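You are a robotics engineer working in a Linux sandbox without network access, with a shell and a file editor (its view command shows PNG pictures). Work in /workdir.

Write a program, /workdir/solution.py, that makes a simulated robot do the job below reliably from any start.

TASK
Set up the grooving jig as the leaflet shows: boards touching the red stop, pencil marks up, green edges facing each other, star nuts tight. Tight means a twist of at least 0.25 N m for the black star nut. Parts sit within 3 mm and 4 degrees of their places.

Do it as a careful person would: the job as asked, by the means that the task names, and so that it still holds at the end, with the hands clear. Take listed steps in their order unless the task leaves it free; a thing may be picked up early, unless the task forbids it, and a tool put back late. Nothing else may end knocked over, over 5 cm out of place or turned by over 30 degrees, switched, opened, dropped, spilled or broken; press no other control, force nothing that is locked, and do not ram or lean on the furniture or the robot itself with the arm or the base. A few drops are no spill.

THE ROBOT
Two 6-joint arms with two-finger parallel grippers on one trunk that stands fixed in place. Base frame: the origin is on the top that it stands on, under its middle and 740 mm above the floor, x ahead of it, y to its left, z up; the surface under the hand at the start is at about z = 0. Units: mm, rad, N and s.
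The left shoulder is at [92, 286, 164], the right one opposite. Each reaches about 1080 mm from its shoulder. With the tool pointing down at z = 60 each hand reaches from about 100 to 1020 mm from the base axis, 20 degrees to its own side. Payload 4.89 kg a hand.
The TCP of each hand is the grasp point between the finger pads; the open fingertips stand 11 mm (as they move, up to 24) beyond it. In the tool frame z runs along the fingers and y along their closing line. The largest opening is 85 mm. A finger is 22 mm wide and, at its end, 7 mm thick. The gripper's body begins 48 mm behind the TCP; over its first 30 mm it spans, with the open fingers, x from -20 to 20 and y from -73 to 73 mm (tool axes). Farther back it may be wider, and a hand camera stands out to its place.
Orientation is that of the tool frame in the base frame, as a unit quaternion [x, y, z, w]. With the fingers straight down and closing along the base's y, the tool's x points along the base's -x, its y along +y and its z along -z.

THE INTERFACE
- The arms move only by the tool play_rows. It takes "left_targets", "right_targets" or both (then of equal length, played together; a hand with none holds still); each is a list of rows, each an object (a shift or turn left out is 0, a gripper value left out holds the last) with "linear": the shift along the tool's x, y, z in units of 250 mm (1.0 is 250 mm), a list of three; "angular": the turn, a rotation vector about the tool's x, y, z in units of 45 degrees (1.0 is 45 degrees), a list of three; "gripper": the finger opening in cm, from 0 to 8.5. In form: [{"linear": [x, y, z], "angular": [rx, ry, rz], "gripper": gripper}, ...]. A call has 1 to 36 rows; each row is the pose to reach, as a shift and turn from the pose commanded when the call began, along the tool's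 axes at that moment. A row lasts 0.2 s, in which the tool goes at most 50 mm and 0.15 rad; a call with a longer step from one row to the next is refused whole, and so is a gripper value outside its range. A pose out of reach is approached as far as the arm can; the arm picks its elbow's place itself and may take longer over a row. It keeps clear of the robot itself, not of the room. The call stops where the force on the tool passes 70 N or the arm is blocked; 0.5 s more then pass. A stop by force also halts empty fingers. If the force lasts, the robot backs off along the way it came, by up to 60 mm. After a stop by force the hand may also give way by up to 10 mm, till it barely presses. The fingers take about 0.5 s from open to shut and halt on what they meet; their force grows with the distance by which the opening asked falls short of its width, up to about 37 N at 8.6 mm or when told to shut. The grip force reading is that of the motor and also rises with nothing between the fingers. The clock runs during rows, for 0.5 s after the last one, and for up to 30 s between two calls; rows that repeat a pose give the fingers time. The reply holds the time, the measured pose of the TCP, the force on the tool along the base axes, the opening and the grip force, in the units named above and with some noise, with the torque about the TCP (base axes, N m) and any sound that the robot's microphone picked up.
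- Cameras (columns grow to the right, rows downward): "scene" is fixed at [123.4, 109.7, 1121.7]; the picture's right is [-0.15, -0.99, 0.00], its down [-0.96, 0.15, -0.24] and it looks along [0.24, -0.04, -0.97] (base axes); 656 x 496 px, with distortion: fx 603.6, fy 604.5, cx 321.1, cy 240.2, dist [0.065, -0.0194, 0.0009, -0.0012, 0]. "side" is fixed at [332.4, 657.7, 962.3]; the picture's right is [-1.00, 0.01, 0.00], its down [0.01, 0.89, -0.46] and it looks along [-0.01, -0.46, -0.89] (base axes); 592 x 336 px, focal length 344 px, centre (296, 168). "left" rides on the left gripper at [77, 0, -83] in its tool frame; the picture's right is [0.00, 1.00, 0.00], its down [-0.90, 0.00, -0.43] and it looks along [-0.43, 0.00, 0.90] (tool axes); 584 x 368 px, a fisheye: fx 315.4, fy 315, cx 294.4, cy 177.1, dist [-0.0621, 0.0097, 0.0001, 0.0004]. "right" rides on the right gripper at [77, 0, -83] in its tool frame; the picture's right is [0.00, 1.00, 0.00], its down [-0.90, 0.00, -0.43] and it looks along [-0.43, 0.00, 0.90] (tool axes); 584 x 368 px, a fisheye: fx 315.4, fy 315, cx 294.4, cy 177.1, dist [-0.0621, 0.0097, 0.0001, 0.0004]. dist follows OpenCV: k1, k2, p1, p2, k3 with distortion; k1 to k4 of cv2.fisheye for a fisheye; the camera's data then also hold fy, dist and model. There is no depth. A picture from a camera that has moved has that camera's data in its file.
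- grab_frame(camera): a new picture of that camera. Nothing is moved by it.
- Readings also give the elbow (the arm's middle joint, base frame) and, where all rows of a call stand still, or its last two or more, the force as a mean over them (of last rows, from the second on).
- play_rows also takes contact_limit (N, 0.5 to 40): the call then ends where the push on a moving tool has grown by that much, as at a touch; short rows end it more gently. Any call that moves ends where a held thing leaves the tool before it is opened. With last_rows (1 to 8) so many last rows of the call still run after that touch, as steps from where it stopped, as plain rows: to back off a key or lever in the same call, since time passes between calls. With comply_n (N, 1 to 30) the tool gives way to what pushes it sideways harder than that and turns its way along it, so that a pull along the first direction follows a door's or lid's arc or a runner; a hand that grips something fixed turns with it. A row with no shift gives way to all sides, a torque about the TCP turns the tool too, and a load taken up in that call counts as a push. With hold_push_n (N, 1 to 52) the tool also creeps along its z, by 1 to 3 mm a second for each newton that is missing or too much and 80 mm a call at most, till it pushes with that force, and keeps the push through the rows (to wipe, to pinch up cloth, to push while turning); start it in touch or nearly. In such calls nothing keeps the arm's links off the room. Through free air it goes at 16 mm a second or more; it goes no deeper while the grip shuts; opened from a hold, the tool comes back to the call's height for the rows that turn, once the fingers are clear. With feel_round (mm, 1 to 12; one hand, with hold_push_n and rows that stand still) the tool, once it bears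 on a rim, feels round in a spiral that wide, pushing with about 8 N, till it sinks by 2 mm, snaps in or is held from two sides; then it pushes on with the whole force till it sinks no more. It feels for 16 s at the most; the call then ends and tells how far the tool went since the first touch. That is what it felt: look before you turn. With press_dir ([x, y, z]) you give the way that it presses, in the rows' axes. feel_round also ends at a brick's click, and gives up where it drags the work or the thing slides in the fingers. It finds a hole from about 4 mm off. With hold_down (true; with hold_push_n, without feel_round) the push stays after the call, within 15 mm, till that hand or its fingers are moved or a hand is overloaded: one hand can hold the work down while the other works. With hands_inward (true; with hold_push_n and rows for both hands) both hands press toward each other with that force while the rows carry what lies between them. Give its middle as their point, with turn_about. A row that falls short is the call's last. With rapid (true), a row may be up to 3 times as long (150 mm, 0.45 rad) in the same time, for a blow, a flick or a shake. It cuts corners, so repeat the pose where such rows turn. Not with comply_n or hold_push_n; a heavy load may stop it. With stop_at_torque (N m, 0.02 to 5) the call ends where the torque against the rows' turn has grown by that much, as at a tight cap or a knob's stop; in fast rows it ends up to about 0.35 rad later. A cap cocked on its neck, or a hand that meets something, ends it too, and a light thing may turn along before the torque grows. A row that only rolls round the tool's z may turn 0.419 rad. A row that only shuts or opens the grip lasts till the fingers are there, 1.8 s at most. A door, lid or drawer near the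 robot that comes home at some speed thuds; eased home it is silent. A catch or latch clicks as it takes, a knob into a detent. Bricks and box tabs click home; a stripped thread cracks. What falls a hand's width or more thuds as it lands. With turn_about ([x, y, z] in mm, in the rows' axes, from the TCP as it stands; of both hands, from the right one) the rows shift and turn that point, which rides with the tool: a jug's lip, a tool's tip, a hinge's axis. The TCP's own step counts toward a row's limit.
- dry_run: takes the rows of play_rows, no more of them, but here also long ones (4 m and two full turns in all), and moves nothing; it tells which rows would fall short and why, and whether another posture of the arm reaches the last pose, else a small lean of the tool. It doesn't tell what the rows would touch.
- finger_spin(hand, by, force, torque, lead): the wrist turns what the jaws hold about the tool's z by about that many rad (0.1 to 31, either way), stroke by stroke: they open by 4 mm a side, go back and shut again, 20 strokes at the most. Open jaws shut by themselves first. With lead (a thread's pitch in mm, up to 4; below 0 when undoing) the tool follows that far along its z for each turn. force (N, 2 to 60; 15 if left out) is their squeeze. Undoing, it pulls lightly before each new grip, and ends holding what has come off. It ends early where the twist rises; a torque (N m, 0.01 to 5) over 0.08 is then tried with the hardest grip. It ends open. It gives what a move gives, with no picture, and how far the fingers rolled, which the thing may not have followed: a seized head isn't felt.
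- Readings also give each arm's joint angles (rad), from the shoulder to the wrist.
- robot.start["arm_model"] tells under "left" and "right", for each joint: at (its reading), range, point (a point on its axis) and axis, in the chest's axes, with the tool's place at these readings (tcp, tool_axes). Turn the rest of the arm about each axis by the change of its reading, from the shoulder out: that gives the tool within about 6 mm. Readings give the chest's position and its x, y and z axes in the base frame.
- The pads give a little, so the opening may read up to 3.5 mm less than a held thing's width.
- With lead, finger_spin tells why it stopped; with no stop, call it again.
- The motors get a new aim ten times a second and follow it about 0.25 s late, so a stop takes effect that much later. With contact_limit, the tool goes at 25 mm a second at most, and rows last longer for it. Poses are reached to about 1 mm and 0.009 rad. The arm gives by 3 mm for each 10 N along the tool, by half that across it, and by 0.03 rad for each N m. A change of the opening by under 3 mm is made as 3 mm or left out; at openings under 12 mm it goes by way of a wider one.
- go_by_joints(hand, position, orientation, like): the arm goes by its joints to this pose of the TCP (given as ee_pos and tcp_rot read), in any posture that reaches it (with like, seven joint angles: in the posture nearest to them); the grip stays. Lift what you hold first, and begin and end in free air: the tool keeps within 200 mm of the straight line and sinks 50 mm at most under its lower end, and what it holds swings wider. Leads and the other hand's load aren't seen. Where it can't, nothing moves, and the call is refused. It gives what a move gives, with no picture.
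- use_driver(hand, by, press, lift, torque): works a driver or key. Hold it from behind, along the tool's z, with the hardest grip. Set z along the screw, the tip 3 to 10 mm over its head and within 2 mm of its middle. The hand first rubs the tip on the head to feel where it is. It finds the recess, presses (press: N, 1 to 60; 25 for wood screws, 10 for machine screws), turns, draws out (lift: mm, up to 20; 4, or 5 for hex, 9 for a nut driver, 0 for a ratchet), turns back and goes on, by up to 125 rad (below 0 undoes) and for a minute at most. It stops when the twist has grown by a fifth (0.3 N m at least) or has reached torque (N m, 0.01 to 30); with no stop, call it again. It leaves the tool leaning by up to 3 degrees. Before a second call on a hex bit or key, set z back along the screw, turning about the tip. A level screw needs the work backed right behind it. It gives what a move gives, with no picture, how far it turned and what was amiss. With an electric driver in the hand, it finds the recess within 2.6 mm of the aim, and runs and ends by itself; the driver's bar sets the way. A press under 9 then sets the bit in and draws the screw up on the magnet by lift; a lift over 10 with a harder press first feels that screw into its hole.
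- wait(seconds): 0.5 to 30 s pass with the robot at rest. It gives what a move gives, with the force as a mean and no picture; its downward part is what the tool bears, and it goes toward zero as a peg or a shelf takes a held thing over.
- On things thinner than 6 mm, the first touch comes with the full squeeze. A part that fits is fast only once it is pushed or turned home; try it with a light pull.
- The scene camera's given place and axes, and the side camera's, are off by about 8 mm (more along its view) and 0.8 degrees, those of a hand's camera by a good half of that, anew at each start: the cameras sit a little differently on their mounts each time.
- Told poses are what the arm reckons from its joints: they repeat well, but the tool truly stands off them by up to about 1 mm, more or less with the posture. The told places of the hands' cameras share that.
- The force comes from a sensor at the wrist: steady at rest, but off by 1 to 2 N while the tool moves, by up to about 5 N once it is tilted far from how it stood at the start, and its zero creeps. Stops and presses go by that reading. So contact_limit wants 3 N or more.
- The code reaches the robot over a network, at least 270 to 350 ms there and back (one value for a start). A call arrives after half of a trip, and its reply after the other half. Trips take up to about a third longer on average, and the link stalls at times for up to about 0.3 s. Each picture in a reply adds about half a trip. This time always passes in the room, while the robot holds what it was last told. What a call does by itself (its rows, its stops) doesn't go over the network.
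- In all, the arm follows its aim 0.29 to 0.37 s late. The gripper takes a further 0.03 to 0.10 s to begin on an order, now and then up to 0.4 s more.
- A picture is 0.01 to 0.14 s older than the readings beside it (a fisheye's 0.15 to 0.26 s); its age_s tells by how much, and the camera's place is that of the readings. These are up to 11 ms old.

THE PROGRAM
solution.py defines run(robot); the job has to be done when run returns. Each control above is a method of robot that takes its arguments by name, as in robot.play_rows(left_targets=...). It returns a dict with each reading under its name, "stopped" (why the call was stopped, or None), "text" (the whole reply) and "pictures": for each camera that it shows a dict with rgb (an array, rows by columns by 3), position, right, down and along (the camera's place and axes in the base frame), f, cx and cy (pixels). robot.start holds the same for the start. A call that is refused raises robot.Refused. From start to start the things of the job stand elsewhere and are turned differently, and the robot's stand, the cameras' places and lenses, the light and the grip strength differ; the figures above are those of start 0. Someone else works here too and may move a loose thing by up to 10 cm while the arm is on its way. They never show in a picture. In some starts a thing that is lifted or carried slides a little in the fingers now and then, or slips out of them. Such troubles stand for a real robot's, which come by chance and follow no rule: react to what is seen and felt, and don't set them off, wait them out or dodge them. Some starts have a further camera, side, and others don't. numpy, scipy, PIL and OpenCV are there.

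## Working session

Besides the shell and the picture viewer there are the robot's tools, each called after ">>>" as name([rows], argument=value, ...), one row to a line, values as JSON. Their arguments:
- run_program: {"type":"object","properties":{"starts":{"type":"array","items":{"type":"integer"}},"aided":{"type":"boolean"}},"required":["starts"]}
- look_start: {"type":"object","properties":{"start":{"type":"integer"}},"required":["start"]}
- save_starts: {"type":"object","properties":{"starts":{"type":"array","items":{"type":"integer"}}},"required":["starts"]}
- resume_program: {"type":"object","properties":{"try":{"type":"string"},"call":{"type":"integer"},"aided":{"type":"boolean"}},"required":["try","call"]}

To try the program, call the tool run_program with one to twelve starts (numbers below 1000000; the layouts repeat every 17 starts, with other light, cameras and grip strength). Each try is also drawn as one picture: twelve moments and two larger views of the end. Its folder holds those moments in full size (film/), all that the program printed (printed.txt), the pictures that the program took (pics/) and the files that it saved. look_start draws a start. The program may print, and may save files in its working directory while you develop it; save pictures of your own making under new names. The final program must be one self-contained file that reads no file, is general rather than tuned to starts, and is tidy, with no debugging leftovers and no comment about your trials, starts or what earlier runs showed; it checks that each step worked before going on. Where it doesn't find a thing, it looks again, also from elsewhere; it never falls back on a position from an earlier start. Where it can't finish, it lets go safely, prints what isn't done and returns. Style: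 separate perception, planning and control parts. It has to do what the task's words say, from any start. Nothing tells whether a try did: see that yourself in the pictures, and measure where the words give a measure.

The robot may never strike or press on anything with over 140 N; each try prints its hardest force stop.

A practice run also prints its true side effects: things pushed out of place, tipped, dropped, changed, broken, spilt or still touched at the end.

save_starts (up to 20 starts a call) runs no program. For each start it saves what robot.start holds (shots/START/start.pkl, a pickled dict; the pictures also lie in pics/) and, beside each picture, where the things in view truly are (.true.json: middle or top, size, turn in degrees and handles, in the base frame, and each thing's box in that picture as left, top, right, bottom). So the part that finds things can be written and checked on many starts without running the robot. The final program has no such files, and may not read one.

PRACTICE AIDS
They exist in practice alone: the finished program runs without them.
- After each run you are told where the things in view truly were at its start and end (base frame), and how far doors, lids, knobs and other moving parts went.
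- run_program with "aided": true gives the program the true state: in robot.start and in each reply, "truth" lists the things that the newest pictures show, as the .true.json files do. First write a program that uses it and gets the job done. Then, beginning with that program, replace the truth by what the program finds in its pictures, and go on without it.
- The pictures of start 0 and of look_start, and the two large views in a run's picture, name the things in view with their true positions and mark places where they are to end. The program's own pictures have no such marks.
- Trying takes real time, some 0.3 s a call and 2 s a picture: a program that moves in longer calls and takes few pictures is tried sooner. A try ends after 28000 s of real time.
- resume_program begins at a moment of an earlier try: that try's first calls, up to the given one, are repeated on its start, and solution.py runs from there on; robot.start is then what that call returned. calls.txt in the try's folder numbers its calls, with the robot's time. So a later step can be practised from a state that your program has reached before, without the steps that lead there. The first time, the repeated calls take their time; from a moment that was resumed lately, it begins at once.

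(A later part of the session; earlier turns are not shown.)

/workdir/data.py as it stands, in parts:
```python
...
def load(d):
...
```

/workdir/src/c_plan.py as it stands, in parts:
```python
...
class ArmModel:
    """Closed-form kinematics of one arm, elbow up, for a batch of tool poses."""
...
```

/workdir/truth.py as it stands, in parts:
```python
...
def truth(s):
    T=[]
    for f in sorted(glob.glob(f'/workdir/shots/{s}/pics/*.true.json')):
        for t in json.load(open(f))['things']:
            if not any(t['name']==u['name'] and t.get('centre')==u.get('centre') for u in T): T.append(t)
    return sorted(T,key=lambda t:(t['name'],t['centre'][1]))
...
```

```bash
cd /workdir && cat src/b_percep.py
```

```text
# ======================================================================================
# Perception
# ======================================================================================

class Lens:
    """A hand's fisheye camera; `correction` is the shift, turn and zoom by which it is off its told place."""

    def __init__(self, data):
        self.focal = np.array([data["f"], data["fy"]], float)
        self.centre = np.array([data["cx"], data["cy"]], float)
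        self.terms = np.array(data["dist"], float)
        self.correction = np.zeros(7)
        self.calibrated = False
        self.table_tint = np.ones(3, np.float32)
        rows, columns = np.indices(data["rgb"].shape[:2])
        self.all_rays = self.rays(np.stack([columns, rows], -1)).astype(np.float32)

    def bend(self, angle):
        square = angle * angle
        k1, k2, k3, k4 = self.terms
        return angle * (1 + square * (k1 + square * (k2 + square * (k3 + square * k4)))) * (1 + self.correction[6])

    def pixels(self, points):
        radius = np.hypot(points[..., 0], points[..., 1]) + 1e-9
        scale = self.bend(np.minimum(np.arctan2(radius, points[..., 2]), 1.6)) / radius
        return self.centre + self.focal * points[..., :2] * scale[..., None]

    def rays(self, pixels):
        plane = (np.asarray(pixels, float) - self.centre) / self.focal
        radius = length(plane) + 1e-9
        angles = np.linspace(0, 1.5, 600)
        angle = np.interp(radius, self.bend(angles), angles)
        return np.concatenate([plane * (np.sin(angle) / radius)[..., None], np.cos(angle)[..., None]], -1)


class Picture:
    """A hand camera's picture, its colours taken relative to the grey table."""

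    def __init__(self, data, lens, gap, arm_balls):
        self.lens, self.gap, self.arm_balls = lens, gap, arm_balls
        self.told = np.eye(4)
        self.told[:3] = np.array([data["right"], data["down"], data["along"], data["position"]], float).T
        self.told[:3, :3] = Rotation.from_matrix(self.told[:3, :3]).as_matrix()
        self.tool = self.told @ inverse(CAMERA_MOUNT)
        self.raw = np.asarray(data["rgb"], np.float32)
        self.masks = {}

    @property
    def pose(self):
        return self.told @ rigid(self.lens.correction[:3], self.lens.correction[3:6])

    @property
    def eye(self):
        return self.pose[:3, 3]

    @cached_property
    def rgb(self):
        return cv2.GaussianBlur(self.raw, (0, 0), 0.6) / self.lens.table_tint

    def project(self, points):
        return self.lens.pixels(carry(inverse(self.pose), points))

    def rays(self, pixels):
        return self.lens.rays(pixels) @ self.pose[:3, :3].T

    def on_level(self, pixels, height):
        rays = self.rays(pixels)
        return self.eye + rays * ((height - self.eye[2]) / np.minimum(rays[..., 2], -1e-3))[..., None]

    def covered_by(self, frame, blocks, margin):
        """1 at the pixels that these boxes, given in `frame`, cover."""
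        camera = inverse(frame) @ self.pose
        pace = 1 / (self.lens.all_rays[::2, ::2] @ camera[:3, :3].T.astype(np.float32) + np.float32(1e-7))
        covered = np.zeros(pace.shape[:2], bool)
        for low, high in (np.asarray(blocks) - camera[:3, 3]).astype(np.float32):
            enter = [np.minimum(low[k] * pace[..., k], high[k] * pace[..., k]) for k in range(3)]
            leave = [np.maximum(low[k] * pace[..., k], high[k] * pace[..., k]) for k in range(3)]
            covered |= np.maximum(np.maximum.reduce(enter), 0) < np.minimum.reduce(leave)
        return cv2.dilate(cv2.resize(covered.astype(np.uint8), self.raw.shape[1::-1]), disc(margin))

    @property
    def clear(self):
        """1 where neither the robot nor the lens's rim hides the view."""
        margin = 3 if self.lens.calibrated else 18
        if margin not in self.masks:
            rays = self.lens.all_rays[::4, ::4] @ self.pose[:3, :3].T
            offsets, radii = self.arm_balls[:, :3] - self.eye, self.arm_balls[:, 3]
            arms = (rays @ unit(offsets).T > np.sqrt(np.maximum(1 - (radii / length(offsets)) ** 2, 0.3))).any(2)
            hidden = cv2.dilate(cv2.resize(arms.astype(np.uint8), self.raw.shape[1::-1]), disc(4))
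            hidden |= self.covered_by(self.tool, hand_blocks(self.gap), margin) | (self.lens.all_rays[..., 2] < 0.5)
            self.masks[margin] = np.pad(1 - hidden[2:-2, 2:-2], 2).astype(np.float32)
        return self.masks[margin]

    def sees(self, points):
        return sample(self.clear, self.project(points)) > 0.99


def disc(radius):
    return cv2.getStructuringElement(cv2.MORPH_ELLIPSE, (2 * radius + 1, 2 * radius + 1))


def sample(image, pixels, outside=0.0):
    """The image's values at these pixels, of any shape."""
    flat = np.asarray(pixels, np.float32).reshape(-1, 2)
    count = len(flat)
    grid = np.pad(flat, ((0, -count % 1024 if count else 1024), (0, 0))).reshape(-1, 1024, 2)
    values = cv2.remap(image, grid, None, cv2.INTER_LINEAR, borderValue=(outside,) * 4)
    return values.reshape((-1,) + image.shape[2:])[:count].reshape(np.shape(pixels)[:-1] + image.shape[2:])


# ---------------------------------------------------------------------------- colours

# 100 x the logarithms of red / green and of green / blue, with the table at zero.
HUES = {"grey": (0, 0), "plywood": (15, 30), "maple": (10, 18), "walnut": (30, 20), "beech": (26, 42),
        "green": (-52, 46), "red": (93, 30), "brass": (30, 105)}
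HUE_SPREADS = {"grey": 7, "plywood": 7, "maple": 6, "walnut": 9, "beech": 8, "green": 25, "red": 25, "brass": 28}


def hue_of(rgb):
    logs = 100 * np.log(np.maximum(rgb, 0) + 2)
    return logs[..., :2] - logs[..., 1:]


def likeness(rgb, material):
    """From 0 to 1: how well these colours go with the material."""
    return np.exp(-0.5 * ((hue_of(rgb) - HUES[material]) ** 2).sum(-1) / HUE_SPREADS[material] ** 2)


def learn_table_tint(pictures):
    """Finds the colour of the table, the commonest near-grey one, for the lens of these pictures."""
    grid = np.mgrid[100:560:6, -600:600:6, 0:1].reshape(3, -1).T
    hues = np.concatenate([hue_of(sample(cv2.blur(picture.raw, (5, 5)), picture.project(grid[picture.sees(grid)])))
                           for picture in pictures])
    counts, reds, blues = np.histogram2d(*hues.T, bins=40, range=((-20, 20), (-20, 20)))
    red, blue = np.unravel_index(ndimage.gaussian_filter(counts, 1.5).argmax(), counts.shape)
    red, blue = np.median(hues[length(hues - (reds[red], blues[blue])) < 5], 0)
    pictures[0].lens.table_tint = np.exp(np.array([red, 0, -blue]) / 100).astype(np.float32)


# ---------------------------------------------------------------------------- edges

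@dataclass
class Edges:
    """Points on a thing's edges, in its own frame, with the material on their inner side."""
    points: np.ndarray
    along: np.ndarray
    outward: np.ndarray
    material: str
    solid_below: bool = False    # the edge of a top face, with a side face under it
    weight: float = 1.0


def outline_edges(corners, height, material, spacing=5.0, weight=1.0):
    """The edges of a level face whose corners run anticlockwise."""
    corners = np.c_[np.asarray(corners, float), np.full(len(corners), height)]
    points, along = [], []
    for start, end in zip(corners, np.roll(corners, -1, 0)):
        span = length(end - start)
        places = np.linspace(2, span - 2, max(int(span / spacing), 2))
        points.append(start + places[:, None] * (end - start) / span)
        along.append(np.tile((end - start) / span, (len(places), 1)))
    along = np.concatenate(along)
    return Edges(np.concatenate(points), along, np.cross(along, UP), material, True, weight)


def circle_edges(centres, radius, material, hole=False, count=16, weight=1.0):
    radial = np.tile(heading(np.arange(count) * 2 * np.pi / count), (len(centres), 1))
    points = np.repeat(np.asarray(centres, float), count, 0) + radius * radial
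    return Edges(points, np.cross(UP, radial), -radial if hole else radial, material, False, weight)


def rectangle(low_x, high_x, half_width):
    return [(low_x, -half_width), (high_x, -half_width), (high_x, half_width), (low_x, half_width)]


@dataclass
class Sighting:
    """Edge points that were found in a picture."""
    picture: Picture
    points: np.ndarray
    pixels: np.ndarray
    normals: np.ndarray
    weights: np.ndarray
    sought: int

    def misses(self, pose):
        return ((self.picture.project(carry(pose, self.points)) - self.pixels) * self.normals).sum(1)


def seek_edges(picture, pose, edges, reach, hidden=None):
    """Looks across each edge, `reach` pixels either way, for the step that the material ends at."""
    points, rotation = carry(pose, edges.points), pose[:3, :3]
    pixels = picture.project(points)
    along = unit(picture.project(points + 0.5 * edges.along @ rotation.T) - pixels)
    normals = along[:, ::-1] * (1, -1)
    outward = edges.outward @ rotation.T
    normals *= np.sign(((picture.project(points + 0.5 * outward) - pixels) * normals).sum(1))[:, None]
    clear = picture.clear if hidden is None else picture.clear * (1 - hidden)
    seen = (sample(clear, pixels) > 0.99) & (sample(clear, pixels + 2 * normals) > 0.99)
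    points, pixels, along, normals, outward = (a[seen] for a in (points, pixels, along, normals, outward))

    steps = np.arange(-round(2 * reach) - 5, round(2 * reach) + 6) / 2
    line = pixels[:, None] + steps[:, None] * normals[:, None]
    profile = sum(sample(picture.rgb, line + side * along[:, None]) for side in (-1, 0, 1)) / 3
    slope, inner, outer = profile[:, 6:-4] - profile[:, 4:-6], profile[:, :-10], profile[:, 10:]
    steps, line = steps[5:-5], line[:, 5:-5]
    strength = edge_strength(slope, inner, outer, edges.material)
    shows_side = ((unit(picture.eye - points) * outward).sum(1) > 0.1) & np.resize(edges.solid_below, seen.shape)[seen]
    strength[shows_side] = np.maximum(-slope[shows_side].mean(2), 0)
    peak = np.zeros_like(strength, bool)
    peak[:, 1:-1] = (strength[:, 1:-1] >= strength[:, :-2]) & (strength[:, 1:-1] > strength[:, 2:])
    contrast = strength / (np.maximum(inner, outer).mean(2) + 20)
    fits = likeness(inner, edges.material) if edges.material in HUES else 1.0
    score = peak * np.minimum(contrast / 0.12, 1 + contrast) * fits * sample(clear, line)
    best = (score * np.exp(-0.5 * (steps / reach) ** 2)).argmax(1).clip(1, len(steps) - 2)
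    rows = np.arange(len(best))
    before, top, after = (strength[rows, best + k] for k in (-1, 0, 1))
    offsets = steps[best] + 0.25 * np.clip((after - before) / (2 * top - before - after + 1e-6), -1, 1)
    found = score[rows, best] > 0.12
    return Sighting(picture, edges.points[seen][found], (pixels + offsets[:, None] * normals)[found], normals[found],
                    edges.weight * np.minimum(score[rows, best], 1)[found], int(seen.sum()))


def edge_strength(slope, inner, outer, material):
    if material == "grey":
        return np.maximum(slope[..., 0] - slope[..., 2], 0)
    return length(slope) / np.sqrt(3)


def solve_robustly(sightings, place, start, spreads, scale):
    """Gauss-Newton on the edges' misses; `place` turns the unknowns into a pose, `spreads` hold them near `start`."""
    weights = np.concatenate([sighting.weights for sighting in sightings])

    def misses(values):
        pose = place(values)
        return np.concatenate([sighting.misses(pose) for sighting in sightings])

    values, centre = (np.array(v, float) for v in start)
    nudges = np.diag(spreads) * 1e-3
    here = misses(values)
    slopes = np.stack([(misses(values + nudge) - here) * 1e3 for nudge in nudges], 1)
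    step = np.zeros(len(values))
    for width in (3, 2, 1.4, 1, 1, 1):
        trust = weights / (1 + ((here + slopes @ step) / (width * scale)) ** 2) ** 2 / max(scale, 0.7) ** 2
        step = np.linalg.solve((slopes.T * trust) @ slopes + np.eye(len(values)),
                               (centre - values) / spreads - (slopes.T * trust) @ here)
    values += step * spreads
    return values, misses(values)


# ---------------------------------------------------------------------------- the jig

def stud_edges(eye, foot):
    """The outlines of the studs as seen from `eye`, above the height `foot` to which they are covered."""
    radius, top = STUD_RADIUS - 0.2, STUD_HEIGHT - 1.3
    points, along, outward = [], [], []
    for stud in STUDS:
        away = unit((stud - eye) * (1, 1, 0))
        side = np.cross(UP, away)
        if length((stud - eye)[:2]) / (eye[2] - top) * (top - foot) > 4:
            for sign, height in itertools.product((-1, 1), np.arange(foot + 2, top - 1, 4)):
                points.append(stud + sign * radius * side + height * UP)
                along.append(UP)
                outward.append(sign * side)
        for angle in np.linspace(-1.3, 1.3, 7):
            radial = np.cos(angle) * away + np.sin(angle) * side
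            for direction, height in ((radial, top), (-radial, 0.0))[:1 if foot else 2]:
                points.append(stud + radius * direction + height * UP)
                along.append(np.cross(UP, direction))
                outward.append(direction)
    return Edges(np.array(points), np.array(along), np.array(outward), "grey")


JIG_EDGES = [outline_edges(rectangle(-JIG_HALF[0], *JIG_HALF), 0, "plywood"),
             outline_edges(rectangle(STOP_FACE, STOP_BACK, STOP_HALF - 0.2), STOP_HEIGHT, "red"),
             circle_edges(SCREWS, 3.6, "grey")]


def calibrate(pictures, jig):
    """Fits the lens's correction and the jig's pose to pictures of the bare jig, the first of them from high up.

    Returns the jig's pose and the share of its edges that lie where they then should."""
    lens = pictures[0].lens

    def place(values):
        lens.correction = values[4:]
        return level(*values[:4])

    centre = np.r_[jig[:2, 3], JIG_TOP, yaw_of(jig), np.zeros(7)]
    spreads = np.array([15, 15, 0.15, 0.05, 5, 5, 6, 0.008, 0.008, 0.008, 0.003])
    values, count = centre, len(pictures)
    for used, reach in ((1, 25), (1, 10), (2, 25), (count, 16), (count, 8), (count, 4), (count, 2.5), (count, 2.5)):
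        jig, lens.calibrated = place(values), reach < 5
        sightings = []
        for picture in pictures[:used]:
            model = JIG_EDGES + [stud_edges(carry(inverse(jig), picture.eye), 0)] if reach <= 8 else JIG_EDGES[:2]
            sightings += [seek_edges(picture, jig, edges, reach) for edges in model]
        values, misses = solve_robustly(sightings, place, (values, centre), spreads, max(reach / 4, 0.5))
    return place(values), (abs(misses) < 1).sum() / max(sum(sighting.sought for sighting in sightings), 1)


# ---------------------------------------------------------------------------- searching the table

class Mosaic:
    """Pictures laid on one level of the table, for finding shapes by their material."""

    def __init__(self, pictures, height, centre=(330, 0), half=(430, 800), cell=3.0):
        self.cell, self.height = cell, height
        xs, ys = (np.arange(middle - span, middle + span, cell) for middle, span in zip(centre, half))
        self.points = np.stack(np.meshgrid(xs, ys, [height], indexing="ij"), -1)[:, :, 0]
        self.layers = []
        for picture in pictures:
            pixels = picture.project(self.points)
            steepness = unit(picture.eye - self.points)[..., 2]
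            weight = sample(picture.clear, pixels) * (steepness > 0.5) * steepness ** 6
            self.layers.append((sample(picture.rgb, pixels), weight.astype(np.float32)))
        self.weight = sum(weight for _, weight in self.layers) + 1e-6

    def blend(self, measure):
        return sum(measure(rgb, weight > 0) * weight for rgb, weight in self.layers) / self.weight

    def evidence(self, material):
        """+1 where the material shows, -1 where another does, 0 where nothing is seen."""
        measure = {"paper": paper_likeness}.get(material, lambda rgb, seen: np.minimum(2 * likeness(rgb, material), 1))
        return self.blend(lambda rgb, seen: 2 * measure(rgb, seen) - 1).astype(np.float32)

    def match(self, patches, yaws):
        """The best score and yaw at each cell, for a shape made of (material, test on x and y, weight) patches."""
        reach = np.arange(-80, 81) * self.cell
        offsets = np.stack(np.meshgrid(reach, reach, [0], indexing="ij"), -1)[:, :, 0]
        evidence = {material: self.evidence(material) for material in {patch[0] for patch in patches}}
        best, best_yaw = np.full(self.weight.shape, -np.inf), np.zeros(self.weight.shape)
        for yaw in yaws:
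            local = carry(level(yaw=-yaw), offsets)
            kernels = dict.fromkeys(evidence, 0)
            for material, test, weight in patches:
                inside = test(local[..., 0], local[..., 1])
                kernels[material] = kernels[material] + weight * inside / inside.sum()
            score = sum(cv2.filter2D(evidence[material], -1, kernel.astype(np.float32), borderType=cv2.BORDER_CONSTANT)
                        for material, kernel in kernels.items())
            best_yaw[score > best] = yaw
            best = np.maximum(best, score)
        return best, best_yaw

    def peaks(self, scores, least, apart, count):
        """The cells with the highest scores, best first."""
        scores, cells = scores.copy(), []
        while len(cells) < count and scores.max() > least:
            cells.append(np.unravel_index(scores.argmax(), scores.shape))
            scores[apart(cells[-1])] = -np.inf
        return cells

    def find(self, patches, half, period, least, count, step=np.radians(4), around=0.0):
        """The poses at which a shape of about this half length and width lies."""
        scores, yaws = self.match(patches, around + np.arange(-period / 2, period / 2, step))

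        def pose(cell):
            return level(*self.points[cell], yaws[cell])

        def apart(cell):
            return (abs(carry(inverse(pose(cell)), self.points)[..., :2]) < np.multiply(half, 1.7)).all(-1)

        return [pose(cell) for cell in self.peaks(scores, least, apart, count)]


def box_test(half_length, half_width, middle=(0, 0)):
    return lambda x, y: (abs(x - middle[0]) <= half_length) & (abs(y - middle[1]) <= half_width)


def slab_patches(material, half_length, half_width):
    """A rectangle of the material with none of it along its sides or beyond its ends."""
    return [(material, box_test(half_length, half_width), 0.6),
            (material, lambda x, y: (abs(x) <= half_length) & (abs(abs(y) - half_width - 8) <= 4), -0.25),
            (material, lambda x, y: (abs(y) <= half_width) & (abs(abs(x) - half_length - 8) <= 6), -0.15)]


def table_brightness(rgb, seen):
    """How bright the grey table is in these colours, or would be, judged by the wood."""
    brightness = rgb.mean(-1)
    values = np.r_[brightness[seen & (likeness(rgb, "grey") > 0.5)],
                   brightness[seen & (likeness(rgb, "plywood") > 0.5)] / 1.31]
    return np.percentile(values, 60) if len(values) else 128.0


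def paper_likeness(rgb, seen):
    pale = length(hue_of(rgb) - (2, 5)) < 9
    return pale * np.clip((rgb.mean(-1) / table_brightness(rgb, seen) - 1.05) / 0.15, 0, 1)


def find_jig(pictures):
    stop = ("red", box_test((STOP_BACK - STOP_FACE) / 2, STOP_HALF, ((STOP_FACE + STOP_BACK) / 2, 0)), 0.4)
    found = Mosaic(pictures, JIG_TOP, cell=4).find(slab_patches("plywood", *JIG_HALF) + [stop], JIG_HALF, 2 * np.pi, 0.75, 1)
    return found[0] if found else None


def find_leaflet(pictures, jig):
    """The middle of the leaflet's lower edge; its x points away from the robot."""
    half = LEAFLET_WIDTH / 2
    patches = [("paper", box_test(8, half, (10, 0)), 0.4), ("paper", box_test(8, half, (-10, 0)), -0.4),
               ("paper", lambda x, y: (abs(x - 10) <= 8) & (abs(abs(y) - half - 14) <= 10), -0.2)]
    mosaic = Mosaic(pictures, 0.0, jig[:2, 3] + (260, 0), (150, 520))
    found = mosaic.find(patches, (50, half), np.radians(24), 0.3, 1, np.radians(1))
    return found[0] if found else None


# ---------------------------------------------------------------------------- flat parts

def flat_edges(kind):
    half, side = kind.length / 2, kind.width / 2
    if kind is BOARD:
        lower = [(-half, -21), (-144.2, -19), (-144.2, -side), (144.2, -side), (144.2, -19), (half, -21)]
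        return [outline_edges(lower + [(x, -y) for x, y in lower[::-1]], 0, kind.material, 4)]
    corners = rectangle(-half, half, side)
    if kind is RAIL:
        corners[:2] = [(x, y + GREEN_BAND) for x, y in corners[:2]]
    model = [outline_edges(corners, 0, kind.material, 4)]
    if kind is RAIL:
        model[0].solid_below = model[0].outward[:, 1] > -0.5
    if kind.hole_offset:
        centres = [(-kind.hole_offset, 0, 0), (kind.hole_offset, 0, 0)]
        model.append(circle_edges(centres, HOLE_RADIUS, kind.material, hole=True, count=24))
    return model


def fit_edges(model, pictures, guess, spreads, reaches, hidden=None):
    """Moves `guess` till the model's edges lie on those in the pictures.

    `spreads` tell how far it may shift along and turn about its own axes. `model` gives the edges for an eye
    in the thing's frame. Returns the pose, the share of the edges sought that were found there, and their number."""
    def place(values):
        return guess @ rigid(values[:3], values[3:])

    values = np.zeros(6)
    for reach in reaches:
        pose = place(values)
        sightings = [seek_edges(picture, pose, edges, reach, hidden and hidden(picture))
                     for picture in pictures for edges in model(carry(inverse(pose), picture.eye))]
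        values, misses = solve_robustly(sightings, place, (values, np.zeros(6)), np.array(spreads), max(reach / 4, 0.5))
    found = int((abs(misses) < 1.2).sum())
    return place(values), found / max(sum(sighting.sought for sighting in sightings), 1), found


def mark_contrast(kind, pictures, pose):
    """Above zero if the part lies the way round that `pose` says, below if the other way; zero if that can't be seen."""
    material, spots = kind.mark
    sides = []
    for turn in (0, np.pi):
        points = carry(pose @ level(yaw=turn), spots)
        total = weights = 0.0
        for picture in pictures:
            pixels = picture.project(points)
            weight = sample(picture.clear, pixels) * unit(picture.eye - points)[:, 2] ** 4 / length(picture.eye - points) ** 2
            colours = sample(picture.rgb, pixels)
            shows = likeness(colours, material)
            if material == kind.material:
                beside = np.maximum(*(sample(picture.rgb, picture.project(points + side * pose[:3, 1])).mean(-1) for side in (-10, 10)))
                shows = np.clip((colours.mean(-1) / (beside + 1) - 0.6) / 0.3, 0, 1)
            total, weights = total + (weight * shows).sum(), weights + weight.sum()
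        sides.append(total / weights if weights > 0 else 0.5)
    return sides[0] - sides[1]


def right_way_round(kind, pictures, pose):
    return pose @ level(yaw=np.pi) if kind.mark and mark_contrast(kind, pictures, pose) < 0 else pose


def fit_flat(kind, pictures, guess, spreads=(10, 10, 0.3, 1e-3, 1e-3, 0.06), reaches=(10, 5, 2.5, 2.5)):
    edges = flat_edges(kind)
    return fit_edges(lambda eye: edges, pictures, guess, spreads, reaches)


def find_flat(kind, pictures, count, height=None, **region):
    """The poses of up to `count` parts of this kind that lie level with their tops at `height`."""
    half = (kind.length / 2, kind.width / 2 - (GREEN_BAND / 2 if kind is RAIL else 0))
    mosaic = Mosaic(pictures, height or kind.thickness, **region)
    poses = []
    for pose in mosaic.find(slab_patches(kind.material, *half), half, np.pi, 0.4, count + 2):
        ways = [pose @ level(yaw=turn) @ level(y=half[1] - kind.width / 2) for turn in ((0, np.pi) if kind is RAIL else (0,))]
        fits = [fit_flat(kind, pictures, way) for way in ways]
        pose, share, _ = max(fits, key=lambda fit: mark_contrast(kind, pictures, fit[0]) if kind is RAIL else 0)
        if share > 0.35 and (kind is not RAIL or mark_contrast(kind, pictures, pose) > 0.2):
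            poses.append(right_way_round(kind, pictures, pose))
    return poses[:count]
```

```bash
cd /workdir && cat src/c_plan.py src/d_control.py data.py exp1.py truth.py mont.py
```

```text
# ======================================================================================
# Planning
# ======================================================================================

class ArmModel:
    """Closed-form kinematics of one arm, elbow up, for a batch of tool poses."""

    def __init__(self, model, chest):
        points, axes = np.array(model["point"]) + chest, np.array(model["axis"])
        across = axes[1]

        def in_plane(link):
            return length(link - across * (link @ across))

        self.base = points[0]
        self.sense = axes[0][2]
        self.shoulder_side, self.elbow_side, self.wrist_side = (points[[1, 3, 5]] - self.base) @ across
        self.upper, self.fore = in_plane(points[3] - points[1]), in_plane(points[4] - points[3])
        self.wrist = abs((points[6] - points[5]) @ axes[5])
        self.hand = abs((np.array(model["tcp"]) + chest - points[5]) @ axes[6])
        self.limits = np.array(model["range"])[[0, 1, 3, 4, 5, 6]]

    def bearing(self, poses):
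        """The direction of the arm's plane."""
        centre = poses[..., :3, 3] - self.hand * poses[..., :3, 2] - self.base
        sine = np.clip(self.wrist_side / length(centre[..., :2]), -1, 1)
        return np.arctan2(centre[..., 1], centre[..., 0]) - np.arcsin(sine)

    def solve(self, poses):
        """Joint angles, the joints' places, and how far (rad) the nearest joint is from its limit."""
        along = poses[:, :3, 2]
        centre = poses[:, :3, 3] - self.hand * along
        bearing = self.bearing(poses)
        out, across = heading(bearing), heading(bearing + np.pi / 2)
        link = unit(np.cross(along, across))
        reach = centre - self.wrist * link - self.base
        ahead, above = (reach * out).sum(1), reach[:, 2]
        cosine = (ahead ** 2 + above ** 2 - self.upper ** 2 - self.fore ** 2) / (2 * self.upper * self.fore)
        bend = np.arccos(np.clip(cosine, -1, 1))
        lean = np.arctan2(ahead, above) - np.arctan2(self.fore * np.sin(bend), self.upper + self.fore * np.cos(bend))
        roll = np.arctan2((np.cross(-link, poses[:, :3, 0]) * along).sum(1), -(link * poses[:, :3, 0]).sum(1))
        joints = np.stack([self.sense * bearing, lean, bend,
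                           lean + bend + np.arctan2(link[:, 2], (link * out).sum(1)),
                           np.pi / 2 - self.sense * np.arcsin(np.clip((along * across).sum(1), -1, 1)),
                           self.sense * roll], 1)
        room = np.minimum(joints - self.limits[:, 0], self.limits[:, 1] - joints).min(1)
        room = np.minimum(room, (length((centre - self.base)[:, :2]) - abs(self.wrist_side) - 20) / 100)
        room = np.minimum(room, bend - 0.25)
        shoulder = self.base + self.shoulder_side * across
        upper = self.upper * (np.sin(lean)[:, None] * out + np.cos(lean)[:, None] * UP)
        places = {"shoulder": shoulder, "upper end": shoulder + upper,
                  "elbow": self.base + upper + self.elbow_side * across,
                  "fore end": self.base + ahead[:, None] * out + above[:, None] * UP + self.elbow_side * across,
                  "wrist": centre - self.wrist * link, "centre": centre, "flange": centre + 100 * along,
                  "across": across, "link": link, "along": along}
        return joints, places, room

    def balls(self, poses):
        """The arm without its gripper as balls (x, y, z, radius); the last WRIST_BALLS are the wrist's."""
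        at = self.solve(poses)[1]
        base = np.broadcast_to(self.base, at["centre"].shape)
        outward = np.sign(self.shoulder_side) * at["across"]
        chain = [(base * (1, 1, 0), base * (1, 1, 0.5), 2, 78), (base + 15 * UP, at["shoulder"] + 15 * outward, 4, 66),
                 (at["shoulder"], at["upper end"], 9, 60), (at["upper end"] + 15 * outward, at["elbow"], 3, 66),
                 (at["elbow"], at["fore end"], 8, 48), (at["fore end"] - 15 * outward, at["wrist"], 4, 48),
                 (at["wrist"] - 15 * at["link"], at["centre"], 3, 48),
                 (at["centre"] - 15 * at["along"], at["flange"], 3, 46)]
        balls = []
        for start, end, count, radius in chain:
            middles = start[:, None] + np.linspace(0, 1, count)[:, None] * (end - start)[:, None]
            balls.append(np.concatenate([middles, np.full((len(poses), count, 1), radius)], 2))
        return np.concatenate(balls, 1)

    def split(self, pose):
        """A tool pose as position, lean, and a yaw that never takes the wrist through its stop."""
        lean = turn_between(-UP, pose[:3, 2])
        yaw = yaw_of(rigid(turn=-lean) @ pose @ FINGERS_DOWN)
        bearing = self.bearing(pose)
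        return np.r_[pose[:3, 3], lean, bearing + wrap(yaw - bearing)]

    def rows_through(self, poses, shift, turn):
        """Poses along straight legs between the given ones, in steps that ease in and out."""
        rows = []
        for start, end in zip(map(self.split, poses), map(self.split, poses[1:])):
            change = end - start
            rolls_only = length(change[:3]) < 0.5 and length(change[3:6]) < 0.005
            swing = abs(change[6]) / (2.7 if rolls_only else 1) + length(change[3:6])
            count = int(np.ceil(max(length(change[:3]) / shift, swing / turn, 1)))
            weights = np.r_[0.5, np.ones(count - 1), 0.5] if count > 1 else np.ones(1)
            for part in np.cumsum(weights) / weights.sum():
                state = start + part * change
                rows.append(rigid(state[:3], state[3:6]) @ tool_pose((0, 0, 0), state[6]))
        return rows


# ======================================================================================
# Control
# ======================================================================================

ROW_SHIFT, ROW_TURN, ROWS_PER_CALL = 45.0, 0.14, 36


class Hand:
    """One arm with its gripper and camera. Moves are given as poses of the tool."""

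    def __init__(self, rig, side):
        self.rig, self.side = rig, side
        self.lens = Lens(rig.robot.start["pictures"][side])
        self.arm = ArmModel(rig.robot.start["arm_model"][side], rig.robot.start["chest position"])

    def read(self, name):
        return self.rig.reply[f"{self.side}_{name}"]

    @property
    def pose(self):
        return rigid(self.read("ee_pos"), Rotation.from_quat(self.read("tcp_rot")).as_rotvec())

    @property
    def gap(self):
        return self.read("finger_gap")

    @property
    def force(self):
        return np.array(self.read("force"))

    def play(self, poses, gap=None, **options):
        """Runs through the poses, one a row; tells why it stopped, or None."""
        for first in range(0, len(poses), ROWS_PER_CALL):
            start = inverse(poses[first - 1] if first else self.pose)
            rows = []
            for pose in poses[first:first + ROWS_PER_CALL]:
                step = start @ pose
                rows.append({"linear": (step[:3, 3] / 250).tolist(),
                             "angular": (turn_of(step) / (np.pi / 4)).tolist()})
                if gap is not None:
                    rows[-1]["gripper"] = float(np.clip(gap, 0, FULL_GAP)) / 10
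            if self.rig.call("play_rows", **{f"{self.side}_targets": rows}, **options)["stopped"]:
                return self.rig.reply["stopped"]
        return None

    def move(self, *goals, gap=None, step=ROW_SHIFT, rest=1, **options):
        poses = self.arm.rows_through([self.pose, *goals], step, ROW_TURN)
        return self.play(poses + [goals[-1]] * rest, gap, **options)

    def look(self):
        data = self.rig.call("grab_frame", camera=self.side)["pictures"][self.side]
        return Picture(data, self.lens, self.gap, self.rig.arm_balls())


class Rig:
    """The robot, its newest readings and its two hands."""

    def __init__(self, robot):
        self.robot, self.reply = robot, robot.start
        self.hands = [Hand(self, "left"), Hand(self, "right")]

    def call(self, name, **arguments):
        reply = getattr(self.robot, name)(**arguments)
        self.reply = {**self.reply, **reply}
        return reply

    def other(self, hand):
        return self.hands[1 - self.hands.index(hand)]

    def arm_balls(self):
        return np.concatenate([hand.arm.balls(hand.pose[None])[0] for hand in self.hands])
import pickle,glob,importlib,numpy as np
import solution as S
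np.set_printoptions(precision=3,suppress=True,linewidth=200)
RUNS=sorted(glob.glob('/workdir/runs/006_start*'))+['/workdir/runs/005_start8','/workdir/runs/005_start9']
def load(d):
    P,T=pickle.load(open(d+'/pics.pkl','rb'))
    s=int(d.split('start')[-1]); st=pickle.load(open(f'/workdir/shots/{s%17}/start.pkl','rb'))
    class R: start=st
    rig=S.Rig(R); pics=[]
    for p in P:
        rig.reply=p['read']; h=rig.hands[p['hand']=='right']
        q=S.Picture(p,h.lens,h.gap,rig.arm_balls()); q.tag=p['tag']; q.hand=p['hand']; q.read=h.pose; pics.append(q)
    for h in ('left','right'): S.learn_table_tint([p for p in pics if p.hand==h and p.tag=='survey'])
    return s,rig,pics,[t for t in T if t['centre'][1]<680]
def cal(rig,pics,T,use=(0,1,2,3,4,5)):
    hb=np.mean([t['centre'] for t in T if t['name']=='wide washer'],0); out={}
    for hand in('left','right'):
        ps=[p for p in pics if p.tag=='cal' and p.hand==hand]
        out[hand]=S.calibrate([ps[k] for k in use if k<len(ps)],S.level(hb[0]-175,hb[1],18,np.pi/2))
    return out
def ortho(p,F,x0,x1,y0,y1,s=4):
    import cv2
    X,Y=np.meshgrid(np.arange(x0,x1,1/s),np.arange(y1,y0,-1/s))
    uv=p.project(S.carry(F,np.stack([X,Y,0*X],-1))).astype(np.float32)
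    return cv2.remap(p.raw[:,:,::-1].astype(np.uint8),uv,None,cv2.INTER_CUBIC)

import pickle
def run(robot):
    rig=Rig(robot); L,R=rig.hands; P=[]; truth={(t['name'],tuple(t['centre'])):t for t in robot.start['truth']}
    log=open('log.txt','w')
    def snap(h,tag):
        r=rig.call('grab_frame',camera=h.side); p=r['pictures'][h.side]
        p.update(tag=tag,hand=h.side,read={k:v for k,v in rig.reply.items() if k not in('pictures','truth','text')}); P.append(p)
        for t in r['truth']: truth[(t['name'],tuple(t['centre']))]=t
    def go(h,T,**k):
        s=h.move(T,**k)
        if s: print('STOP',h.side,T[:3,3],s)
    park={L:tool_pose((300,720,400),0.8),R:tool_pose((300,-720,400),-0.8)}
    for h,s in ((L,1),(R,-1)):
        go(h,shifted(h.pose,(-60,0,50)))
        go(h,park[h])
    for h,s in ((L,1),(R,-1)):
        for x,y in ((330,470),(420,150)):
            go(h,tool_pose((x,s*y,370),0,-CAMERA_LEAN)); snap(h,'survey')
        go(h,park[h])
    hb=np.mean([t['centre'] for t in truth.values() if t['name']=='wide washer'],0)
    truth={k:v for k,v in truth.items() if v['centre'][1]<680}
    J=np.array([hb[0]-170,hb[1],0])
    nuts=[np.array(t['centre']) for t in truth.values() if 'star nut' in t['name']]
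    parts=[t for t in truth.values() if any(w in t['name'] for w in('maple','strip','rail'))]
    for h,s in ((L,1),(R,-1)):
        for d,yaw,pitch in [((30,0,230),0,-25),((-30,0,140),0,0),((0,-30,165),90,0),((0,20,95),90,0),((0,30,165),-90,0),((0,-20,95),-90,0)]:
            T=tool_pose(J+d,np.radians(yaw),np.radians(pitch))
            if h.arm.solve(T[None])[2][0]<0.1: continue
            if not P[-1]['tag']=='cal' or P[-1]['hand']!=h.side: go(h,tool_pose(J+(30,0,300)))
            go(h,T); snap(h,'cal')
        for n in nuts:
            if (n[1]>J[1])!=(s>0) or length(n[:2]-h.arm.base[:2])<260: continue
            go(h,shifted(h.pose,(0,0,150-h.pose[2,3])))
            go(h,tool_pose((n[0],n[1],150)))
            for yaw,back,z in ((0,0,75),(70,0,75),(-70,0,75)):
                T=tool_pose((n[0]-back,n[1],z),np.radians(yaw))
                if back and n[0]>480: T=tool_pose((n[0],n[1]+s*70,z),s*np.pi/2)
                if h.arm.solve(T[None])[2][0]<0.1: continue
                go(h,T); snap(h,'nut')
        go(h,shifted(h.pose,(0,0,200-h.pose[2,3])))
        for t in parts:
            n=np.array(t['centre'])
            if (n[1]>J[1])!=(s>0) or length(n[:2]-h.arm.base[:2])<290: continue
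            yaw=wrap(np.radians(t['yaw']+(90 if 'rail' in t['name'] else 0)),np.pi)
            go(h,tool_pose(n*(1,1,0)+(0,0,200)+30*heading(yaw),yaw,-CAMERA_LEAN)); snap(h,'part')
        go(h,shifted(h.pose,(0,0,300-h.pose[2,3])))
        go(h,park[h])
    pickle.dump((P,list(truth.values())),open('pics.pkl','wb'))
import json,glob,pickle,numpy as np
def truth(s):
    T=[]
    for f in sorted(glob.glob(f'/workdir/shots/{s}/pics/*.true.json')):
        for t in json.load(open(f))['things']:
            if not any(t['name']==u['name'] and t.get('centre')==u.get('centre') for u in T): T.append(t)
    return sorted(T,key=lambda t:(t['name'],t['centre'][1]))
if __name__=="__main__":
  for s in range(17):
    st=pickle.load(open(f'shots/{s}/start.pkl','rb'))
    print('==',s,st['left_ee_pos'],st['right_ee_pos'],list(st['pictures']),st['arm_model']['left']['point'][0],st['arm_model']['right']['point'][0],st['chest position'])
    d={}
    for t in truth(s):
        d.setdefault(t['name'],[]).append('(%d,%d,%d y%d%s)'%(*t['centre'],t['yaw'],' T%d'%t['tilt'] if t['tilt'] else ''))
    for k,v in d.items(): print('  ',k.split()[-1],' '.join(v if k!='wide washer' else [v[0],v[-1],str(len(v))]))
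import sys, cv2, numpy as np
def mont(files, out, cols=3, scale=1.0):
    ims=[cv2.imread(f) if isinstance(f,str) else f for f in files]
    ims=[cv2.resize(i,None,fx=scale,fy=scale,interpolation=cv2.INTER_CUBIC if scale>1 else cv2.INTER_AREA) for i in ims]
    h=max(i.shape[0] for i in ims); w=max(i.shape[1] for i in ims)
    rows=(len(ims)+cols-1)//cols
    M=np.zeros((rows*h,cols*w,3),np.uint8)
    for k,i in enumerate(ims):
        M[k//cols*h:k//cols*h+i.shape[0],k%cols*w:k%cols*w+i.shape[1]]=i
    cv2.imwrite(out,M)
if __name__=="__main__":
    mont(sys.argv[4:],sys.argv[1],int(sys.argv[2]),float(sys.argv[3]))
```

View /workdir/start0/pics/000_scene.png

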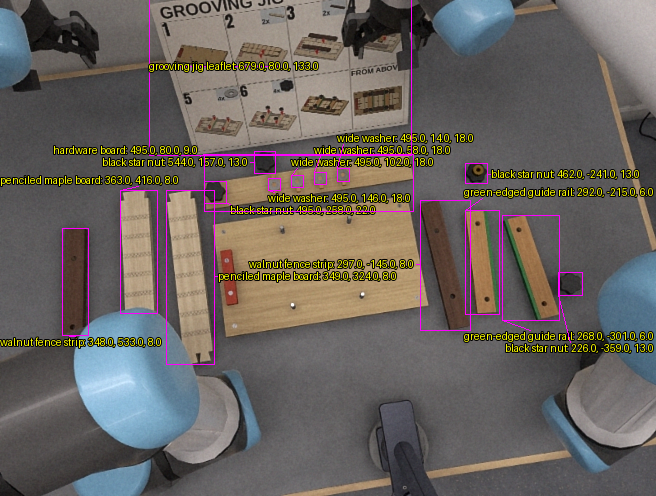

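```bash
cd /workdir && python3 truth.py | cut -c1-200 | head -60; python3 -c "
from truth import truth
import json
for t in truth(0):
    if 'nut' in t['name'] or 'washer' in t['name']: print(json.dumps(t)[:400])
" | head -8
```

```text
== 0 [620.2, 417.3, 320.0] [602.8, -68.2, 272.0] ['scene', 'right', 'left', 'side'] [60.0, 420.0, 0.0] [60.0, -420.0, 0.0] [-0.0, -0.0, 164.1]
   nut (226,-359,13 y172) (462,-241,13 y145 T180) (544,157,13 y-175) (495,258,22 y-90)
   rail (268,-301,6 y-84) (292,-215,6 y85)
   leaflet (679,80,133 y-90)
   board (495,80,9 y-90)
   board (349,324,8 y0) (363,416,8 y-2)
   strip (297,-145,8 y2) (348,533,8 y-5)
   washer (495,14,18 y-90) (495,146,18 y-90) 4
== 1 [549.8, 108.3, 338.8] [653.7, -408.0, 294.3] ['scene', 'right', 'left', 'side'] [60.0, 420.0, 0.0] [60.0, -420.0, 0.0] [0.0, -0.0, 163.9]
   nut (239,-408,13 y90) (525,-406,13 y-177) (456,-99,15 y34 T49) (554,44,19 y87 T90)
   rail (186,-538,6 y101) (391,-412,6 y-85)
   leaflet (672,-117,133 y-91)
   board (508,-125,9 y-86)
   board (358,136,8 y-5) (371,223,8 y0)
   strip (284,-341,8 y0) (269,339,8 y-3)
   washer (513,-191,18 y-86) (504,-59,18 y-86) 4
== 2 [653.9, 284.5, 292.3] [657.5, -232.1, 264.6] ['scene', 'right', 'left', 'side'] [60.0, 420.0, 0.0] [60.0, -420.0, 0.0] [-0.0, -0.1, 164.0]
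   nut (561,-284,13 y69) (453,-192,15 y169 T14) (495,94,22 y-90) (507,172,22 y169)
   rail (327,-486,6 y-125) (366,-343,6 y99)
   leaflet (671,12,133 y-92)
   board (495,-20,9 y-90)
   board (375,235,8 y0) (455,321,8 y-7)
   strip (330,-258,8 y1) (292,477,8 y42)
   washer (495,-86,18 y-90) (495,46,18 y-90) 4
== 3 [457.5, 391.9, 277.9] [474.5, -11.5, 344.0] ['scene', 'right', 'left', 'side'] [60.0, 420.0, 0.0] [60.0, -420.0, 0.0] [-0.2, 0.0, 164.0]
   nut (388,-282,13 y-173) (515,-212,13 y-166) (457,-40,13 y136) (476,253,22 y14)
   rail (113,-235,6 y34) (325,-220,6 y90)
   leaflet (670,120,133 y-92)
   board (505,70,9 y-88)
   board (300,336,8 y-2) (375,419,8 y0)
   strip (327,-161,8 y-1) (307,573,8 y-125)
   washer (507,4,18 y-88) (503,136,18 y-88) 4
== 4 [626.8, 248.1, 271.2] [633.2, -232.1, 311.8] ['scene', 'right', 'left', 'side'] [60.0, 420.0, 0.0] [60.0, -420.0, 0.0] [-0.0, -0.0, 164.0]
   nut (526,-411,13 y-15) (527,-276,22 y-8) (542,90,13 y-6) (468,95,13 y-108)
   rail (308,-576,6 y109) (309,-453,6 y-74)
   leaflet (681,-100,133 y-90)
   board (525,-150,9 y-90)
   board (262,113,8 y9) (329,218,8 y-4)
   strip (352,-359,8 y-8) (379,354,8 y1)
   washer (525,-216,18 y-90) (524,-84,18 y-90) 4
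== 5 [547.2, 124.0, 350.7] [462.6, -317.7, 343.9] ['scene', 'right', 'left', 'side'] [60.0, 420.0, 0.0] [60.0, -420.0, 0.0] [0.1, 0.1, 164.0]
   nut (202,-440,13 y89) (519,-421,13 y63) (542,-105,13 y171) (510,58,22 y1)
   rail (340,-493,6 y90) (351,-429,6 y92)
   leaflet (679,-120,133 y-90)
   board (495,-120,9 y-90)
   board (280,132,8 y-5) (400,216,8 y0)
   strip (335,-356,8 y1) (416,362,8 y0)
   washer (495,-186,18 y-90) (495,-54,18 y-90) 4
== 6 [605.4, 193.5, 308.1] [609.5, -300.7, 309.1] ['scene', 'right', 'left', 'side'] [60.0, 420.0, 0.0] [60.0, -420.0, 0.0] [-0.0, 0.0, 164.2]
   nut (548,-166,13 y-174) (448,-76,15 y7 T19) (460,-1,13 y-24) (495,58,22 y-90)
   rail (243,-557,6 y-155) (308,-416,6 y89)
   leaflet (679,-120,133 y-90)
   board (495,-120,9 y-90)
   board (375,135,8 y0) (370,222,8 y7)
   strip (322,-349,8 y1) (403,376,8 y16)
   washer (495,-186,18 y-90) (495,-54,18 y-90) 4
== 7 [612.4, 155.0, 260.1] [524.6, -321.9, 292.1] ['scene', 'right', 'left', 'side'] [60.0, 420.0, 0.0] [60.0, -420.0, 0.0] [-0.0, 0.0, 163.9]
   nut (457,-276,15 y58 T46) (450,-135,15 y-175 T25) (532,55,22 y-55) (457,65,15 y-68 T47)
   rail (452,-551,6 y67) (328,-415,6 y86)
   leaflet (679,-120,133 y-90)
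{"name": "black star nut", "centre": [226.0, -359.0, 13.0], "size": [39.0, 39.0, 25.0], "yaw": 172.0, "tilt": 0, "foot_top_z": [0.0, 25.0]}
{"name": "black star nut", "centre": [462.0, -241.0, 13.0], "size": [39.0, 39.0, 25.0], "yaw": 145.0, "tilt": 180, "foot_top_z": [0.0, 25.0], "box": [-30, 43, -9, 73]}
{"name": "black star nut", "centre": [544.0, 157.0, 13.0], "size": [39.0, 39.0, 25.0], "yaw": -175.0, "tilt": 0, "foot_top_z": [0.0, 25.0], "box": [96, 39, 128, 73]}
{"name": "black star nut", "centre": [495.0, 258.0, 22.0], "size": [39.0, 39.0, 25.0], "yaw": -90.0, "tilt": 0, "foot_top_z": [9.0, 34.0], "box": [151, -7, 189, 27]}
{"name": "walnut fence strip", "centre": [297.0, -145.0, 8.0], "size": [240.0, 36.0, 16.0], "yaw": 2.0, "tilt": 0, "foot_top_z": [0.0, 16.0], "box": [-21, -63, 46, 40]}
{"name": "walnut fence strip", "centre": [348.0, 533.0, 8.0], "size": [240.0, 36.0, 16.0], "yaw": -5.0, "tilt": 0, "foot_top_z": [0.0, 16.0], "box": [339, -155, 461, 4]}
{"name": "wide washer", "centre": [495.0, 14.0, 18.0], "size": [24.0, 24.0, 2.0], "yaw": -90.0, "tilt": 0, "foot_top_z": [17.0, 19.0], "box": [38, 34, 52, 54]}
{"name": "wide washer", "centre": [495.0, 58.0, 18.0], "size": [24.0, 24.0, 2.0], "yaw": -90.0, "tilt": 0, "foot_top_z": [17.0, 19.0], "box": [55, 28, 70, 48]}
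```

```bash
cd /workdir && python3 truth.py | cut -c1-200 | sed -n 57,140p | grep -v washer; python3 - <<'E'
import pickle,numpy as np,solution as S
st=pickle.load(open('shots/0/start.pkl','rb'))
a=S.ArmModel(st['arm_model']['right'],st['chest position']); print({k:np.round(v,2) for k,v in vars(a).items()})
E
grep -h -i -m3 "contact\|touch" runs/00[234]*/printed.txt | head -5 | cut -c1-400
```

```text
== 7 [612.4, 155.0, 260.1] [524.6, -321.9, 292.1] ['scene', 'right', 'left', 'side'] [60.0, 420.0, 0.0] [60.0, -420.0, 0.0] [-0.0, 0.0, 163.9]
   nut (457,-276,15 y58 T46) (450,-135,15 y-175 T25) (532,55,22 y-55) (457,65,15 y-68 T47)
   rail (452,-551,6 y67) (328,-415,6 y86)
   leaflet (679,-120,133 y-90)
   board (523,-133,9 y-88)
   board (370,143,8 y0) (373,222,8 y1)
   strip (333,-350,8 y3) (316,362,8 y158)
== 8 [591.2, 261.6, 326.7] [580.3, -247.7, 327.6] ['scene', 'right', 'left', 'side'] [60.0, 420.0, 0.0] [60.0, -420.0, 0.0] [0.1, -0.1, 163.9]
   nut (427,-361,13 y-41) (369,-280,15 y-15 T48) (474,-223,15 y126 T49) (404,94,21 y30 T5)
   rail (281,-439,6 y85) (266,-370,6 y88)
   leaflet (627,-136,133 y-89)
   board (434,-83,9 y-90)
   board (272,179,8 y4) (311,261,8 y1)
   strip (134,-286,8 y170) (374,404,8 y-26)
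== 9 [513.6, 305.8, 351.1] [467.0, -86.8, 349.3] ['scene', 'right', 'left', 'side'] [60.0, 420.0, 0.0] [60.0, -420.0, 0.0] [-0.1, -0.1, 163.9]
   nut (400,-308,13 y-10) (432,-140,15 y57 T49) (395,94,22 y-90) (358,172,13 y13)
   rail (321,-438,6 y82) (250,-351,6 y95)
   leaflet (570,-33,133 y-92)
   board (395,-20,9 y-90)
   board (260,242,8 y-1) (309,358,8 y-1)
   strip (158,-237,8 y-10) (286,492,8 y5)
== 10 [570.9, 214.2, 343.8] [527.8, -190.7, 355.3] ['scene', 'right', 'left', 'side'] [60.0, 420.0, 0.0] [60.0, -420.0, 0.0] [0.3, -0.0, 164.0]
   nut (191,-370,13 y-153) (532,-335,13 y85) (504,26,22 y-86) (523,86,22 y-7)
   rail (278,-447,6 y-89) (325,-320,6 y90)
   leaflet (669,-48,133 y-89)
   board (511,-88,9 y-86)
   board (414,225,8 y1) (369,309,8 y0)
   strip (320,-256,8 y2) (343,499,8 y82)
== 11 [599.4, 527.2, 293.8] [560.0, -34.4, 320.7] ['scene', 'right', 'left', 'side'] [60.0, 420.0, 0.0] [60.0, -420.0, 0.0] [-0.1, -0.1, 164.0]
   nut (508,-167,13 y-10) (501,-23,22 y-92) (510,204,22 y-92) (513,268,22 y-92)
   rail (313,-337,6 y-89) (353,-226,6 y84)
   leaflet (663,-54,133 y-91)
   board (506,90,9 y-92)
   board (406,347,8 y0) (314,433,8 y6)
   strip (296,-150,8 y2) (198,596,8 y-4)
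== 12 [600.6, 459.7, 292.5] [474.6, -17.6, 345.6] ['scene', 'right', 'left', 'side'] [60.0, 420.0, 0.0] [60.0, -420.0, 0.0] [-0.0, 0.0, 163.9]
   nut (458,-276,13 y13) (520,-206,13 y-65) (526,259,13 y-82) (454,269,21 y-124 T4)
   rail (315,-347,6 y-94) (300,-236,6 y87)
   leaflet (679,80,133 y-90)
   board (492,92,9 y-88)
   board (425,342,8 y1) (388,421,8 y-2)
   strip (324,-141,8 y1) (211,526,8 y-8)
== 13 [647.7, 465.9, 304.2] [555.2, -79.6, 264.3] ['scene', 'right', 'left', 'side'] [60.0, 420.0, 0.0] [60.0, -420.0, 0.0] [0.0, -0.0, 163.8]
   nut (411,-318,13 y83) (500,-214,13 y84) (509,155,22 y-89) (456,275,13 y-162)
   rail (209,-311,6 y93) (325,-220,6 y90)
   leaflet (650,14,133 y-90)
   board (510,41,9 y-89)
   board (342,366,8 y0) (379,453,8 y-178)
   strip (248,-151,8 y-9) (272,601,8 y-17)
== 14 [432.0, 425.4, 299.9] [474.7, 15.8, 279.3] ['scene', 'right', 'left', 'side'] [60.0, 420.0, 0.0] [60.0, -420.0, 0.0] [-0.1, -0.1, 164.1]
   nut (362,-288,13 y149) (519,-152,13 y154) (499,176,13 y91) (444,247,22 y-90)
   rail (99,-266,6 y27) (378,-199,6 y94)
   leaflet (629,130,133 y-90)
   board (444,133,9 y-90)
   board (299,386,8 y-1) (325,469,8 y0)
   strip (280,-106,8 y3) (330,602,8 y-41)
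== 15 [524.2, 200.5, 364.6] [535.0, -273.9, 335.5] ['scene', 'right', 'left', 'side'] [60.0, 420.0, 0.0] [60.0, -420.0, 0.0] [0.2, 0.1, 164.0]
   nut (463,-313,13 y-118) (358,-305,13 y-128) (493,102,13 y-3) (402,113,15 y-84 T14)
   rail (220,-498,6 y75) (243,-396,6 y80)
   leaflet (629,-70,133 y-90)
   board (445,-70,9 y-90)
   board (316,192,8 y-3) (325,269,8 y0)
   strip (167,-305,8 y-6) (259,428,8 y-69)
== 16 [520.8, 207.6, 356.9] [587.3, -265.3, 302.2] ['scene', 'right', 'left', 'side'] [60.0, 420.0, 0.0] [60.0, -420.0, 0.0] [-0.2, 0.1, 164.0]
   nut (178,-352,13 y32) (516,-205,22 y-66) (455,123,13 y-60) (502,226,13 y-137)
   rail (502,-486,6 y30) (262,-318,6 y84)
   leaflet (665,-46,133 y-92)
   board (496,-30,9 y-91)
   board (288,234,8 y-4) (394,323,8 y-1)
   strip (268,-244,8 y-2) (327,415,8 y-167)
{'base': array([  60. , -420. ,  164.1]), 'sense': np.float64(1.0), 'shoulder_side': np.float64(137.99), 'elbow_side': np.float64(7.01), 'wrist_side': np.float64(134.0), 'upper': np.float64(425.1), 'fore': np.float64(391.97), 'wrist': np.float64(99.97), 'hand': np.float64(242.11), 'limits': array([[-2.97,  2.97],
       [-1.66,  1.95],
       [ 0.03,  2.86],
       [-1.15,  4.76],
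       [-2.97,  2.97],
       [-3.05,  3.05]])}
touch 55.1 [490.6, -174.5, 11.3] [0.0, 1.0, -0.001, 0.001] [0.0, 0.1, 0.1] 85.1 stopped in row 14 (right hand): the force on the tool changed by as much as was asked; the commanded pose now lies on the row's line, as far along as the tool got
touch 63.4 [489.4, -175.2, 15.8] [0.0, 1.0, 0.0, 0.0] [0.6, -0.1, 1.2] 70.3 stopped in row 12 (right hand): the force on the tool changed by as much as was asked; the commanded pose now lies on the row's line, as far along as the tool got
touch 71.2 [490.1, -175.4, 20.5] [0.0, 1.0, 0.0, 0.0] [0.4, 0.1, 1.3] 52.2 stopped in row 10 (right hand): the force on the tool changed by as much as was asked; the commanded pose now lies on the row's line, as far along as the tool got
```

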